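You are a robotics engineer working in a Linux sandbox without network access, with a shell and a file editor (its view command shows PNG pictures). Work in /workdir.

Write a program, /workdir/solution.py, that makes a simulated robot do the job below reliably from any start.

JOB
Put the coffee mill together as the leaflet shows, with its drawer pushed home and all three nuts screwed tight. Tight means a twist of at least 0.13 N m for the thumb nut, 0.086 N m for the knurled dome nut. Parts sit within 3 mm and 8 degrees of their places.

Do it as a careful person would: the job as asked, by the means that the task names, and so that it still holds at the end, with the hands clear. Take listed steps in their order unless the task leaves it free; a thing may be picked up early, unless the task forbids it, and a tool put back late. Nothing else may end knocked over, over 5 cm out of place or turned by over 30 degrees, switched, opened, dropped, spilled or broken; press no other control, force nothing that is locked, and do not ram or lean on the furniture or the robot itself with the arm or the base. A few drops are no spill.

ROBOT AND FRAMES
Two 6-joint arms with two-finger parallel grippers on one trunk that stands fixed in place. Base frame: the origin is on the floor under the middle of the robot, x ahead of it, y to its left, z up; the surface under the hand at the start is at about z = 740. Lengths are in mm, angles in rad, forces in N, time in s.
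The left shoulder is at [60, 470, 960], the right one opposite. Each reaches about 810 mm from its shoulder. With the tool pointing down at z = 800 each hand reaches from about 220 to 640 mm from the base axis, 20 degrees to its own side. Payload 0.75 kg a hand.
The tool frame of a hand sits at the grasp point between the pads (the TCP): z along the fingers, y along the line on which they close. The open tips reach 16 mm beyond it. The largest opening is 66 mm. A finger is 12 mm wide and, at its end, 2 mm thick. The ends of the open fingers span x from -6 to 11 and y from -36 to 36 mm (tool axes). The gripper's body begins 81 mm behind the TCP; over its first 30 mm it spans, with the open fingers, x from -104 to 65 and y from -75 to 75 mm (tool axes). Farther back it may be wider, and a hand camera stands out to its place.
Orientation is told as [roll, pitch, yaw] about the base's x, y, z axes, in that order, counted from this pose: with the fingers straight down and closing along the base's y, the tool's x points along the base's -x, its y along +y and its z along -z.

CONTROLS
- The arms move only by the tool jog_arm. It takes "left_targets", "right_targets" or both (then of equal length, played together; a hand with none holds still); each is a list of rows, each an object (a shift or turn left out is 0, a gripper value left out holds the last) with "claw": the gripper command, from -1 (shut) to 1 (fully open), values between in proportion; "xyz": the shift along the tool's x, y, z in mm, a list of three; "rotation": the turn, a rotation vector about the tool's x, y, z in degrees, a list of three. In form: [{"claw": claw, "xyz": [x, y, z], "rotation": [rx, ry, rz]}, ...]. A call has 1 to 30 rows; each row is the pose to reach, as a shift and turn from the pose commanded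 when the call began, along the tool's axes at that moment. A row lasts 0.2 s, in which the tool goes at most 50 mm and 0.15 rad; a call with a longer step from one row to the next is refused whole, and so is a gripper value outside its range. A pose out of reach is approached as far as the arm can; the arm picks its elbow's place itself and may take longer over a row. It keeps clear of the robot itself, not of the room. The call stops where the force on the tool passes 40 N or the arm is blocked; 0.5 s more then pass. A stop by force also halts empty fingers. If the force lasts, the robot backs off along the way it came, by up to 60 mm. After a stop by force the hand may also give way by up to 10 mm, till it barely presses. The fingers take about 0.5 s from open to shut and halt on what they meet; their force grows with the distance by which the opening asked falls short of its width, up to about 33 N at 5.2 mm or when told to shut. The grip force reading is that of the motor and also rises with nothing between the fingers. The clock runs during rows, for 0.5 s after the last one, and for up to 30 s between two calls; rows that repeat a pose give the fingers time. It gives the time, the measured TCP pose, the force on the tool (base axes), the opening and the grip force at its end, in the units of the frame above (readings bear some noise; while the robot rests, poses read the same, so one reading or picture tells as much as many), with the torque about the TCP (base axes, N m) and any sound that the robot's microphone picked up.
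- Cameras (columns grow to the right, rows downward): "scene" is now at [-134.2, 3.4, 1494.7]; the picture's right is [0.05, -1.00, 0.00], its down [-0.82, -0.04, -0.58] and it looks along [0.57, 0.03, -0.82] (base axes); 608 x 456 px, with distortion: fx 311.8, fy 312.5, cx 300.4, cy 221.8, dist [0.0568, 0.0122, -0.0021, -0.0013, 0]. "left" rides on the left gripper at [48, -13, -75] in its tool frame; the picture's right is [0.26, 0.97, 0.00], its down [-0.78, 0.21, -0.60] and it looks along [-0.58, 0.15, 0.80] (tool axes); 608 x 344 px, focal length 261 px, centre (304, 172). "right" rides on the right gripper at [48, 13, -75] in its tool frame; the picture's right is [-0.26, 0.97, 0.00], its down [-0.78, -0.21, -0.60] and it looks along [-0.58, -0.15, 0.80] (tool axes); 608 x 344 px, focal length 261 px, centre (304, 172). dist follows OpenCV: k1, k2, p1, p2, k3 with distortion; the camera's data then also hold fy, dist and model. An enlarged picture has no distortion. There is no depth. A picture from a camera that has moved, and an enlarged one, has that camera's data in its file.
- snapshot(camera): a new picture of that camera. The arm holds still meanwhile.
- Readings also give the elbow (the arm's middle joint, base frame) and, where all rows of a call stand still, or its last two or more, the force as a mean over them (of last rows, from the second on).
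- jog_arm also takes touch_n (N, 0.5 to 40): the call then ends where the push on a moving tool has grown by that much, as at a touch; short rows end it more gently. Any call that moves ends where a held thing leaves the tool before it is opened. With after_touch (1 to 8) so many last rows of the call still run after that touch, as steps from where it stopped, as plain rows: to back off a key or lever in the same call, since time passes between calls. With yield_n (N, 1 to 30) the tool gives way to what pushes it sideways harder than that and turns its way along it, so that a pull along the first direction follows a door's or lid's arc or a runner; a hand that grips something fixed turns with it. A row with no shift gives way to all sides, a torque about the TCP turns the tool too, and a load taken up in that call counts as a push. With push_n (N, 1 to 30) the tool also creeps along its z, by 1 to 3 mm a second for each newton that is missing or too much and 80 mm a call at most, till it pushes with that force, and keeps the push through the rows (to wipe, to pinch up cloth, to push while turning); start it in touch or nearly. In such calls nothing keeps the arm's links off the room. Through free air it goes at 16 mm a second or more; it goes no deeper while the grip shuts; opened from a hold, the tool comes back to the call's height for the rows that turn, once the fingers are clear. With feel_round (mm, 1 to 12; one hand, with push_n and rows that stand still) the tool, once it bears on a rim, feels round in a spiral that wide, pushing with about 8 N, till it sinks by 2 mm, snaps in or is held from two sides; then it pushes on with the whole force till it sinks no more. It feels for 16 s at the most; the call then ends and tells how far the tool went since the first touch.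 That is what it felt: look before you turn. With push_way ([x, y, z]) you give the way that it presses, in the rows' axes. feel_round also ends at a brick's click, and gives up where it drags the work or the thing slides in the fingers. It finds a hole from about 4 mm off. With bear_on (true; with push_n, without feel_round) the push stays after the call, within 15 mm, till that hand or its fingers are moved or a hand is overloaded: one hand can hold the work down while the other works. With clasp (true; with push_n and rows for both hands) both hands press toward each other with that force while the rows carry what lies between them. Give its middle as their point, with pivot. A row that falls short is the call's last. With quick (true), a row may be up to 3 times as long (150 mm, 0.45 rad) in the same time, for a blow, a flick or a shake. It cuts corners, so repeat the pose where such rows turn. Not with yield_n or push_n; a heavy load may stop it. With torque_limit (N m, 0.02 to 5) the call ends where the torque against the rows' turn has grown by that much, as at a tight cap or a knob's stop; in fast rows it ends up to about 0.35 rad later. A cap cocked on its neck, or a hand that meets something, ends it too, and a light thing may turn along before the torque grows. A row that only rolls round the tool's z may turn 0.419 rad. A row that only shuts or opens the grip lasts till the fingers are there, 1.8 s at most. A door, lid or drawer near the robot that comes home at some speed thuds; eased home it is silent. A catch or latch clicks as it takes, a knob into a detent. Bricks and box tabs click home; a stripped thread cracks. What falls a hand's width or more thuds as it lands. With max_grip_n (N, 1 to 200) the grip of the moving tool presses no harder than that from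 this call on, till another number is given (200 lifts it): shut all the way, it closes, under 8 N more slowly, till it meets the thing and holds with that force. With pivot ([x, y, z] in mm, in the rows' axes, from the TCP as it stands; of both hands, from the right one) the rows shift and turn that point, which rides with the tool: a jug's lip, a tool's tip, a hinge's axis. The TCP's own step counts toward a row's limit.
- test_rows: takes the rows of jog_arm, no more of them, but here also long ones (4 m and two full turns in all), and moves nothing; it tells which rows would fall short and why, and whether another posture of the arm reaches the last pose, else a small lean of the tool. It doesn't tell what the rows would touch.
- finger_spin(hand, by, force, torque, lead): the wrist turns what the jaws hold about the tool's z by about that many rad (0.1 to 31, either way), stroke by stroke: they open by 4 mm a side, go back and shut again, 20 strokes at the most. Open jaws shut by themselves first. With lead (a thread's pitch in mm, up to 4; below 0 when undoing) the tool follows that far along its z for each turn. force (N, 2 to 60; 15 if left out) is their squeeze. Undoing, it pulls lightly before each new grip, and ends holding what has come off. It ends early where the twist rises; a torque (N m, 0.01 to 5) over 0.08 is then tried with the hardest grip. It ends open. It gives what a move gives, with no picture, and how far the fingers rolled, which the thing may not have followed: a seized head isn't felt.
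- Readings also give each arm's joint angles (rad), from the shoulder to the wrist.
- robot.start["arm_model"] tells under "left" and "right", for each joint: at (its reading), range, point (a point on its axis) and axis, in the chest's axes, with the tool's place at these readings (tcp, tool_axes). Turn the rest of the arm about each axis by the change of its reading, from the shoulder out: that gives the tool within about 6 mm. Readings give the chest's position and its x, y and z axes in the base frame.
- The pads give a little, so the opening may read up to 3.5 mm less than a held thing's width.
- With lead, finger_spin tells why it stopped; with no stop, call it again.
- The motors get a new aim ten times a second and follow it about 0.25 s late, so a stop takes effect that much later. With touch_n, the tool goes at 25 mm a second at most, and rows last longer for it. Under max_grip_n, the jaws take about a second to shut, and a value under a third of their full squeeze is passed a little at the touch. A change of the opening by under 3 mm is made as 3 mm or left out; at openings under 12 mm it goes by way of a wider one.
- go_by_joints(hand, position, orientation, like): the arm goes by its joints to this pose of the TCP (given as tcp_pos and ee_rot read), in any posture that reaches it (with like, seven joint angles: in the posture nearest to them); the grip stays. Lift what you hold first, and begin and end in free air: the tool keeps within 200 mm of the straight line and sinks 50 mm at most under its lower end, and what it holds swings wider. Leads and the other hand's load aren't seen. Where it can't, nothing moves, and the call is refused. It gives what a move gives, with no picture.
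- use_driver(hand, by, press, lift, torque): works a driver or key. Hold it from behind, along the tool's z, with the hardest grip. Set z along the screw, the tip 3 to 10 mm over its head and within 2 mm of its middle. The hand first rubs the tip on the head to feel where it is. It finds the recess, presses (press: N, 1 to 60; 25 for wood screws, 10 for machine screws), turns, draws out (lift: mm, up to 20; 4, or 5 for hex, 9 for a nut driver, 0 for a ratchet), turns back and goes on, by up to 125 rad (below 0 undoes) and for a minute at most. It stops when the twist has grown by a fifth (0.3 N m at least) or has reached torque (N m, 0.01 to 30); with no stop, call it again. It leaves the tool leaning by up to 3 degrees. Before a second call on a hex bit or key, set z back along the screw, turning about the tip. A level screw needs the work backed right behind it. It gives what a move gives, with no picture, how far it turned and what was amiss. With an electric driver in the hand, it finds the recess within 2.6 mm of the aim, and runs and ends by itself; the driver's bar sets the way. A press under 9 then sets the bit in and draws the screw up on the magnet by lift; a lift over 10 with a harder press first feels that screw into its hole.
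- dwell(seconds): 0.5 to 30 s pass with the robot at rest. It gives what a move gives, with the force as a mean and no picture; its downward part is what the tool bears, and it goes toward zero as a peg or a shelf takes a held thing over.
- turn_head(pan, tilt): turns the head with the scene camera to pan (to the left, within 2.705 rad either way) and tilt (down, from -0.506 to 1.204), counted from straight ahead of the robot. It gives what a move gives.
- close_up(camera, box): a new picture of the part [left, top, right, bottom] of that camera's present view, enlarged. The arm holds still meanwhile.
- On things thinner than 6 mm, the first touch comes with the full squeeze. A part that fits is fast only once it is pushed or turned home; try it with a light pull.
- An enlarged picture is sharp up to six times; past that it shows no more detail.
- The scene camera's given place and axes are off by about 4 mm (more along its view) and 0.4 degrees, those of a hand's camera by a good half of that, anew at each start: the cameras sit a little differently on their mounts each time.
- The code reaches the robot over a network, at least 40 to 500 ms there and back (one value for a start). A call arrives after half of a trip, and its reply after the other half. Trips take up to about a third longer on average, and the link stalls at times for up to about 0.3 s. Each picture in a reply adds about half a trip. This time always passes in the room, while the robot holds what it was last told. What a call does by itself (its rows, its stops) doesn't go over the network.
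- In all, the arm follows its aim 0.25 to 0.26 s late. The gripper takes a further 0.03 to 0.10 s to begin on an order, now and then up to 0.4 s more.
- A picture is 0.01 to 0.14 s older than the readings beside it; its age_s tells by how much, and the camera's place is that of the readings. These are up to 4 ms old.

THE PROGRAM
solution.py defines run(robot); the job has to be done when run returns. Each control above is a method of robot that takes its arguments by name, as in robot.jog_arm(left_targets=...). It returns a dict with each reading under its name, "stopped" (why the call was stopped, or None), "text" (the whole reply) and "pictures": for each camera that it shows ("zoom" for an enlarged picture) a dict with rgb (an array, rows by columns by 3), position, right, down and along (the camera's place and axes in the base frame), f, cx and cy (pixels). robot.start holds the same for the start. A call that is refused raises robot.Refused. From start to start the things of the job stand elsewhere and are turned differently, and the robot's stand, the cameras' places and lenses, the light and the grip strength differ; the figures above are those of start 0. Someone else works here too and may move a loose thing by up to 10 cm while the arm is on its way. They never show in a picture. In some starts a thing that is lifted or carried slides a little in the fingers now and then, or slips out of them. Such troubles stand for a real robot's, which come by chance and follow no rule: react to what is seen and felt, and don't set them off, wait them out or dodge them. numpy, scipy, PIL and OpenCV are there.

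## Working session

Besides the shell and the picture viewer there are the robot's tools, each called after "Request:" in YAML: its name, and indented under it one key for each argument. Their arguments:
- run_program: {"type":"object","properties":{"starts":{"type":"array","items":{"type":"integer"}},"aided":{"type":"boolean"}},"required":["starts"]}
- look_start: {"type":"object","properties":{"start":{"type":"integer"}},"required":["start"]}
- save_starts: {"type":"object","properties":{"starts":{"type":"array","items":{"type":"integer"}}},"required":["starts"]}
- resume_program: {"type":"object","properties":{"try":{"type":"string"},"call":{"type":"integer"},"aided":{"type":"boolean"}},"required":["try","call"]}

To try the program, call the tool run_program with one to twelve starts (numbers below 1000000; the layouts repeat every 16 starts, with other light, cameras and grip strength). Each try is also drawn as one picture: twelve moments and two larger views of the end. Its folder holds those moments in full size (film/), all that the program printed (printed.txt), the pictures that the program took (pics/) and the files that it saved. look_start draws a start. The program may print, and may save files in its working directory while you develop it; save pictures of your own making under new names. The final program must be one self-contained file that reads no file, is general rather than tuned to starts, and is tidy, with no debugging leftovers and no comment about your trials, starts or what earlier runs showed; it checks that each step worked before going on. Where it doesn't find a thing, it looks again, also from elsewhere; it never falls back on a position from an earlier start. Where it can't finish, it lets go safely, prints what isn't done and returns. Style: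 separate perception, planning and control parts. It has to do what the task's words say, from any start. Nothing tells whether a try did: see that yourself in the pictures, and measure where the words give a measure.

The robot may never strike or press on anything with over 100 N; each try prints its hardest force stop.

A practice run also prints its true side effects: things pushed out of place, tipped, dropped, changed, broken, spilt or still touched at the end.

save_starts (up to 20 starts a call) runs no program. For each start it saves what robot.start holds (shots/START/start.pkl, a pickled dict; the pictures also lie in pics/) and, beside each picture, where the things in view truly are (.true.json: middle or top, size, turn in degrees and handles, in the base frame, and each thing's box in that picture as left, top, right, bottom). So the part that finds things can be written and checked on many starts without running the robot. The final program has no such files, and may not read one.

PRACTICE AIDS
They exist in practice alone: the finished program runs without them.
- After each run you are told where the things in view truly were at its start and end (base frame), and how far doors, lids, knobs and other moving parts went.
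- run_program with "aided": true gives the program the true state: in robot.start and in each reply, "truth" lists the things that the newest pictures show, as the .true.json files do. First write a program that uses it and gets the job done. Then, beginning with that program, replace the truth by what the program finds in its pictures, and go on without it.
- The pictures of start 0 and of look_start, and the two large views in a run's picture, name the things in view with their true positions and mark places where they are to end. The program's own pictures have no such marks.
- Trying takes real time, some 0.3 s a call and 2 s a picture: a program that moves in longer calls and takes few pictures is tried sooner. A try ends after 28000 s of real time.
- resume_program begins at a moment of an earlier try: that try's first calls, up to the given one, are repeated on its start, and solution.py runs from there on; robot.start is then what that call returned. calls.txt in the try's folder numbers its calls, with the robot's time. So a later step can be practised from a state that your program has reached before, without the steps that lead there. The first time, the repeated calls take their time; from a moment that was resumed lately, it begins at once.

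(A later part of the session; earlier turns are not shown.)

```bash
cd /workdir && sed -n '/DONE turn the crank/,$p' runs/037_start16/log.txt | cut -c1-160; grep -h "CHECK drawer" runs/037_start*/log.txt | awk '{printf "%s\n",$0}' | tr -s ' ' | paste - - - | head -20; echo; grep -B14 -A6 MISSED runs/037_start23/log.txt | cut -c1-160; echo; sed -n '/DONE tighten the first/,/DONE put on the second/p' runs/037_start22/log.txt | cut -c1-120
```

```text
DONE turn the crank as the leaflet shows t=1368
== SAVED t14 call 754
  [147] box 0.50 n280 [ 0.9 -2.9  2.4 -0.2 -0.2  0.9]
  [148] box 0.50 n284 [ 0.   0.2  0.   0.  -0.   0.1]
  [149] drawer 0.46 n129 [ 0.1  1.7 -0.4  0.   0.1  0. ]
  CHECK drawer [ 0.01 -1.69 -0.38 -0.03 -0.15  0.01] 0.46
  [150] box 0.52 n306 [ 0.3 -1.2 -0.4  0.1  0.  -0.1]
  [151] drawer 0.45 n128 [ 0.1  1.6 -0.4  0.1  0.1 -0.1]
  CHECK drawer [-0.08 -1.62 -0.4  -0.13 -0.1  -0.06] 0.45
  [152] box 0.53 n311 [-0.5 -0.3 -0.1 -0.  -0.  -0.2]
  [153] drawer 0.44 n130 [ 0.2  1.9 -0.3  0.1 -0.  -0.1]
  CHECK drawer [-0.08 -1.91 -0.32 -0.14  0.01 -0.07] 0.44
  [154] box 0.53 n305 [ 0.6 -0.1 -0.1  0.1 -0.2 -0. ]
  [155] drawer 0.43 n131 [ 0.3  1.7 -0.2  0.1 -0.  -0.1]
  CHECK drawer [-0.23 -1.69 -0.2  -0.14  0.03 -0.14] 0.43
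Could not see that the drawer is still home: the drawer does not go home.
  TROUBLE call 778 box [308, -82, 791] y177.0 t0; drawer [310, -53, 769] y178.0 t0; burr [309, -82, 827] y177.0 t0; spindle [308, -81, 855] y-79.0 t1; hopper [3
== SAVED trouble778 call 778
  [156] box 0.55 n347 [-5.4 -1.   8.3  0.  -0.5 -0.5]
  [157] box 0.51 n289 [ 5.4  2.2  0.6 -0.1  0.2  0.6]
  [158] box 0.51 n284 [-0.   0.3  0.   0.   0.   0.1]
  [159] drawer 0.42 n129 [ 0.1 -0.  -0.3  0.3  0.1  0. ]
  CHECK drawer [-0.06 -1.68 -0.31 -0.25 -0.08  0.03] 0.42
  [160] box 0.53 n306 [ 0.2 -0.9 -0.8  0.1 -0.   0.1]
  [161] drawer 0.46 n131 [ 0.4  1.4 -0.5  0.1  0.2 -0.2]
  CHECK drawer [-0.36 -1.44 -0.46 -0.08 -0.22 -0.2 ] 0.46
DONE see that the drawer is still home t=1427
== SAVED t15 call 794
The coffee mill is put together.
 CHECK drawer [ -0.38 -51.99 -0.32 0.95 -0. -0.51] 0.48	 CHECK drawer [-0.18 -0.97 -0.24 -0.26 0.09 -0.11] 0.42	 CHECK drawer [ 0.01 -1.69 -0.38 -0.03 -0.15 0.01] 0.46
 CHECK drawer [-0.08 -1.62 -0.4 -0.13 -0.1 -0.06] 0.45	 CHECK drawer [-0.08 -1.91 -0.32 -0.14 0.01 -0.07] 0.44	 CHECK drawer [-0.23 -1.69 -0.2 -0.14 0.03 -0.14] 0.43
 CHECK drawer [-0.06 -1.68 -0.31 -0.25 -0.08 0.03] 0.42	 CHECK drawer [-0.36 -1.44 -0.46 -0.08 -0.22 -0.2 ] 0.46	 CHECK drawer [ 0.02 -51.58 -0.6 1.17 0.1 0.37] 0.54
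 CHECK drawer [-0.28 -0.67 0.31 -0.17 -0.1 -0.09] 0.52	 CHECK drawer [ 0.06 -2.25 0.27 -0.48 0.22 0.05] 0.55	 CHECK drawer [ 0.22 -1.12 0.06 -0.32 0.17 0.15] 0.43
 CHECK drawer [ 0.6 -53.78 -0.75 0.53 0.29 0.51] 0.54	 CHECK drawer [ 0.2 -0.52 0.04 -0.24 0.38 -0.04] 0.45	 CHECK drawer [ 0.51 -0.8 -0.1 -0.22 0.32 0.2 ] 0.46
 CHECK drawer [ 0.38 -52.29 -0.42 0.74 0.28 0.15] 0.52	 CHECK drawer [ 0.22 0.09 0.29 -0.11 -0.02 0.12] 0.5	 CHECK drawer [ 0.15 -1.51 0.28 -0.34 -0.02 0.03] 0.51
 CHECK drawer [ 0.42 -0.92 0.26 -0.29 0.15 0.28] 0.46	 CHECK drawer [ 0.31 -51.84 -0.57 0.98 0.1 0.71] 0.54	 CHECK drawer [-0.07 -0.71 -0.65 -0.07 -0.21 -0.03] 0.5
 CHECK drawer [ 0.56 -1.68 -0.14 -0.34 0.39 0.31] 0.47	 CHECK drawer [ 1.05 -2.56 -0.5 -0.11 0.08 0.77] 0.52	 CHECK drawer [ 0.62 -1.49 -0.47 -0.14 0.19 0.47] 0.43
 CHECK drawer [ 0.3 -51.82 -0.73 0.45 0.16 0.25] 0.56	 CHECK drawer [-0. 0.01 0.22 -0.04 -0.05 0.02] 0.54	 CHECK drawer [ 0.09 -0.91 0.34 -0.24 0.01 0.14] 0.55
 CHECK drawer [ 0.28 -48.18 -0.36 0.98 0.12 0.17] 0.57	 CHECK drawer [ 0.24 -0.32 0.33 -0.15 0.01 0.08] 0.51	 CHECK drawer [-0.3 -1.15 -0.07 -0.49 0.26 -0.44] 0.5
 CHECK drawer [ -0.26 -51.34 -0.64 1.2 -0.02 0.41] 0.61	 CHECK drawer [-0.61 -0.01 0.26 -0.06 -0.24 -0.36] 0.52	 CHECK drawer [ 0.1 -1.57 0.31 -0.43 0.12 0.1 ] 0.56
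 CHECK drawer [ 0.2 -1.17 0.25 -0.4 0.13 0.14] 0.51	 CHECK drawer [ -0.01 -49.69 -0.32 1.15 0.09 0.54] 0.5	 CHECK drawer [-0.68 -0.17 0.37 -0.19 -0.25 -0.34] 0.45
 CHECK drawer [-0.44 -1.41 0.38 -0.53 -0.12 -0.22] 0.44	 CHECK drawer [ 0.39 -52.52 -0.61 0.62 0.23 0.37] 0.49	 CHECK drawer [-0.42 -1.5 0.25 -0.4 -0.03 -0.37] 0.47
 CHECK drawer [-0.41 -1.1 0.17 -0.44 0.07 -0.34] 0.43	 CHECK drawer [ 0.23 -53.17 -0.56 0.65 0.14 0.04] 0.54	 CHECK drawer [-0.25 -0.09 0.34 -0.16 -0.13 -0.15] 0.47
 CHECK drawer [ 0.17 -1.35 0.24 -0.32 -0.03 0.12] 0.5	 CHECK drawer [ 0.69 -52.8 -0.84 0.66 0.43 0.64] 0.52	 CHECK drawer [-0.27 -0.31 0.29 -0.18 -0.11 -0.13] 0.49
 CHECK drawer [ 0.22 -0.67 0.42 -0.16 0.13 0.23] 0.49		

  feed 6.9 [1.5 6.7] [2.2 1.8 4.4]
  feed 6.7 [1.3 6.6] [-3.2 -6.8  2.4]
  feed 4.1 [0.9 5.5] [2.  0.8 4.8]
  feed 3.0 [0.2 3. ] [3.  1.4 2.6]
  [92] thumb nut 0.65 n123 [-0.8 -1.2  0.4 -4.9  3.1  0.1]
  [93] box 0.65 n37 [ 0.4 -0.2  0.  -0.2 -0.1  0.2]
  seen [1.7 1.9] [-2.4 -2.4  6. ]
  [94] box 0.78 n50 [-1.   0.6 -0.1 -0.1  0.   0.3]
  [95] thumb nut 0.64 n56 [ 0.7 -1.   0.2  0.2 -0.   0.1]
  CHECK thumb nut [-0.74  0.91  0.24 -0.21  0.02  0.06] 0.64
DONE put on the second thumb nut t=572
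== SAVED t09 call 391
  [96] box 0.64 n118 [ 0.1  0.2  0.6  0.   0.1 -0.2]
  [97] box 0.66 n77 [-0.1 -0.7  0.4 -0.   0.  -0. ]
  MISSED 0.0 [ 4.48 -1.69 14.31  0.32  2.94 -2.54]
  [98] box 0.71 n62 [ 0.   0.2  0.1 -0.2  0.   0.5]
  [99] thumb nut 0.56 n121 [ 0.3 -0.7  0.5  0.6  0.5  0. ]
  off [ 2.43  0.83 17.49  1.17  3.19 -2.36]
  height 6.7 [0.1  0.12 0.12]
  [100] box 0.76 n36 [-0.3  0.1 -0.  -0.   0.   0.1]
  [101] thumb nut 0.63 n120 [ 0.3 -0.6 -1.4  0.6  0.3 -0. ]

DONE tighten the first thumb nut t=494
== SAVED t08 call 332
PICK thumb nut right 10 1.5
  [85] thumb nut 0.64 n144 [-4.5 -3.3 -0.5 -0.2  0.2  0. ]
  [86] thumb nut 0.60 n243 [ 0.1  0.2  0.   0.1 -0.   0. ]
  opening 17.6 [ 0.99  0.9   0.58  0.12 -0.09  0.24] 33.1
  [87] thumb nut 0.67 n172 [-0.3 -0.  -0.2 -0.   0.1 -0.1]
  held [0.8  0.11 0.61 0.08 0.05 0.16] 17.6
  [88] thumb nut 0.69 n63 [ 0.1  0.1 -0.2 -0.1  0.   0. ]
  [89] box 0.72 n43 [ 0.9 -1.7 -0.2 -0.4 -0.1 -0.4]
  feed 13.7 [ 0.5 13.3] [-2.6 -2.7  0.8]
  [90] thumb nut 0.70 n123 [-0.1 -0.   0.1  0.3 -0.  -0. ]
  [91] box 0.64 n29 [-0.1 -0.3 -0.2 -0.1 -0.1  0.2]
  feed 11.1 [ 0.6 10.5] [-5.7 -7.1  0.5]
  feed 8.3 [1.3 7.7] [-6.2 -8.   0.2]
  feed 7.7 [1.3 7.6] [-6.  -7.9  0.4]
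  feed 7.6 [0.3 7.1] [-6.8 -7.7  0.5]
  feed 4.6 [1.9 6.7] [3.9 5.8 8.7]
  feed 6.7 [2.  6.7] [3.1 2.3 5.4]
  feed 6.7 [0.9 5.7] [0.  0.1 2.3]
  feed 5.7 [1.2 5. ] [-0.5 -1.   1.4]
  feed 5.0 [0.3 4.2] [2.4 1.5 2.5]
  BLOCKED thumb nut 5.8
  feed 13.8 [ 1.7 15.2] [ 9.1 11.1 -1.4]
  [92] thumb nut 0.71 n123 [ 0.  -0.  -0.  -0.1 -0.   0. ]
  [93] box 0.71 n24 [ 0.6 -0.1 -0.1 -0.1 -0.   0.1]
  feed 12.8 [ 0.1 13.4] [ 8.3 10.9 -2.7]
  feed 10.9 [ 0.5 13. ] [ 7.   8.7 -1.8]
  feed 10.5 [1.6 9.5] [ 6.8 10.  -2.3]
  feed 8.3 [0.7 8.8] [-5.9 -9.1 -0.3]
  feed 6.3 [1.1 7.1] [-4.5 -9.2  0.9]
  feed 4.6 [0.6 6.3] [-6.2 -8.9  2.9]
  feed 3.8 [0.7 6.1] [2.5 2.9 9.6]
  feed 6.1 [0.  5.6] [-1.3 -3.5  5.9]
  BLOCKED thumb nut 5.8
  feed 13.8 [ 2.4 16.1] [ 7.5 11.3 -2.2]
  [94] thumb nut 0.70 n121 [-0.1 -0.1  0.1 -0.3  0.2 -0. ]
  [95] box 0.67 n21 [ 0.   0.2 -0.4  0.1 -0.1 -0. ]
  feed 13.8 [ 0.3 13.5] [ 7.2 10.9 -3.1]
  feed 11.0 [ 0.8 11.5] [ 6.8 11.3 -2. ]
  feed 9.0 [0.8 8.8] [ 6.1  9.6 -2.8]
  feed 8.3 [1.  8.4] [ 6.7 10.8 -2.7]
  feed 8.3 [0.4 9.3] [ 3.3  4.7 -3. ]
  feed 6.8 [0.4 7.1] [-7.4 -8.5  0. ]
  feed 4.6 [1.7 7.3] [-7.2 -9.3  4.4]
  feed 7.3 [2.  7.3] [-5.4 -6.   1.6]
  feed 7.3 [0.8 6.4] [-5.8 -6.7  1.9]
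  feed 3.9 [0.5 6. ] [2.5 2.4 9.9]
  BLOCKED thumb nut 5.8
  feed 13.0 [ 0.4 13.2] [ 4.4  4.9 -3.8]
  [96] thumb nut 0.69 n121 [-0.  -0.1  0.  -0.3  0.1  0. ]
  [97] box 0.66 n29 [-0.2 -0.2  0.4 -0.2 -0.1 -0.1]
  feed 10.4 [ 0.9 12.4] [ 7.9  9.  -3.3]
  feed 9.9 [0.4 9.6] [ 7.8  9.6 -2.5]
  feed 7.1 [0.2 6.6] [-0.6 -2.3  1.7]
  feed 4.1 [0.3 6.2] [ 0.6 -2.9  4.6]
  feed 3.7 [0.4 6.1] [-0.3 -2.7  8.2]
  BLOCKED thumb nut 5.8
  feed 13.8 [ 2.  16.7] [-5.  -5.9  1.3]
  [98] thumb nut 0.70 n122 [ 0.   0.1 -0.   0.1 -0.   0. ]
  [99] box 0.73 n24 [ 0.2 -0.3  0.1 -0.1 -0.  -0. ]
  feed 14.1 [ 0.4 12.9] [-6.4 -7.6  0.5]
  feed 10.4 [ 1.  11.5] [-0.2  2.   2.9]
  feed 9.0 [0.3 8.7] [-0.5  0.4  3.7]
  feed 6.2 [0.5 6.3] [1.4 1.7 3.6]
  feed 3.8 [0.4 4. ] [0.7 0.9 3.8]
  feed 1.5 [0.2 0.9] [-0.8 -1.4  4.7]
  [100] thumb nut 0.69 n122 [-0.1 -0.   0.1  0.3  0.  -0. ]
  [101] box 0.66 n28 [-0.1  0.1  0.1 -0.1  0.  -0.3]
  seen [1.  0.9] [ -8.2 -11.1   4.6]
  [102] box 0.81 n74 [-0.1  0.1  0.1  0.  -0.   0.2]
  [103] thumb nut 0.60 n54 [ 0.1 -0.5  0.2  0.2  0.2  0.1]
  CHECK thumb nut [-0.08  0.48  0.21 -0.21 -0.17  0.1 ] 0.6
DONE put on the second thumb nut t=573
```

```bash
cd /workdir && grep -h "  off" runs/037_start*/log.txt | tr -d '[]' | awk '{l=sqrt($2*$2+$3*$3); z=$4; n++; if(l>2)a++; if(l>3)b++; if(z>2)c++; if(z>3)d++; if(z<-2)e++; if(z<-3)f++} END {print n,"side>2",a,">3",b,"up>2",c,">3",d,"down>2",e,">3",f}'; for s in 16 23 24 31; do grep "  off\|DONE tigh" runs/037_start$s/log.txt | tr -d '[]' | awk '/off/{printf "(%.0f %.0f %.0f) ",$2,$3,$4} /DONE/{print ""}'; done; cat dev/surv.py; cat dev/x.py | head -5
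```

```text
144 side>2 27 >3 3 up>2 28 >3 19 down>2 18 >3 11
(2 2 0) (0 -1 -1) (1 1 -2) (-0 1 -1) 
(1 -0 3) (0 -0 7) (1 3 6) (-2 0 2) 
(1 -1 0) (1 -0 -0) (-0 -2 -1) (-0 -1 -1) 
(2 -1 -1) (2 1 -2) (1 1 -2) (2 -0 -0) 
(2 1 17) (1 -1 1) (2 1 -4) (0 -0 -4) (1 -1 2) 
(-1 -0 -2) (-0 2 1) (-1 -0 3) (-0 -0 1) 
(1 2 -0) (1 0 -2) (1 -0 -4) (0 -0 -3) 
(1 -2 10) (2 -2 11) (2 2 5) (-0 -2 4) (-1 -1 -1) 
(1 2 2) (1 0 1) (-0 -0 4) (0 -0 2) 
(1 1 -1) (1 -1 -1) (1 0 -2) (1 0 -1) 
(-0 -1 4) (1 -1 3) (2 -1 -2) (-0 -2 0) 
(-1 -1 -1) (-1 1 -1) (0 -1 -5) (-1 1 -0) 
exec(open('/workdir/dev/lib.py').read())
NAMES={'box':'coffee mill box','hopper':'mill hopper','ring':'ring burr','crank':'mill crank','drawer':'mill drawer','spindle':'burr spindle','thumb nut':'thumb nut','dome nut':'knurled dome nut'}
imgs=[]
for f in sys.argv[1:]:
    P,truth=pickle.load(open(f+'/survey.pkl','rb')); t0=time.time()
    plan=plan_view([View(p) for p in P],(190,820),(-500,570),0.7); S=Survey(plan); line=[]
    for n in ('box','hopper','ring','crank','drawer','spindle','thumb nut','thumb nut','dome nut'):
        k=KINDS[n]; fit=S.find(k)
        if fit is None: line.append(n+' NONE'); continue
        S.add(k.mesh,fit.pose); c=apply(fit.pose,k.mesh.middle)
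        t=min([t for t in truth if t['name']==NAMES[n]],key=lambda t:length(c-t['centre']))
        e=c-t['centre']
        line.append('%s %.2f d%.0f y%.0f t%.0f/%.0f'%(n[:3],fit.score,length(e[:2]),wrap(yaw_of(fit.pose)-t['yaw'],k.period) if k.period else 0,tilt_of(fit.pose),t.get('tilt',0)))
    B=[]
    for s in BOARDS:
        fit=S.find_board(s); B.append((BOARDS[s],fit.pose)); line.append('%.2f'%fit.score)
    print(f[-2:],'|'.join(line),'%.0fs'%(time.time()-t0))
    imgs.append(draw(plan,S.bodies+B,gamma=1)[:700,80:1500])
sheet(imgs[:4],'pics/a.png',1)
def rows(hand,R,**k):
    return hand.link.call('jog_arm',**{hand.name+'_targets':R},**k)
def roll(hand,deg,**k):
    n=int(np.ceil(abs(deg)/k.pop('rate',23)))
    return rows(hand,[{'rotation':[0,0,deg*(i+1)/n]} for i in range(n)],**k)
```

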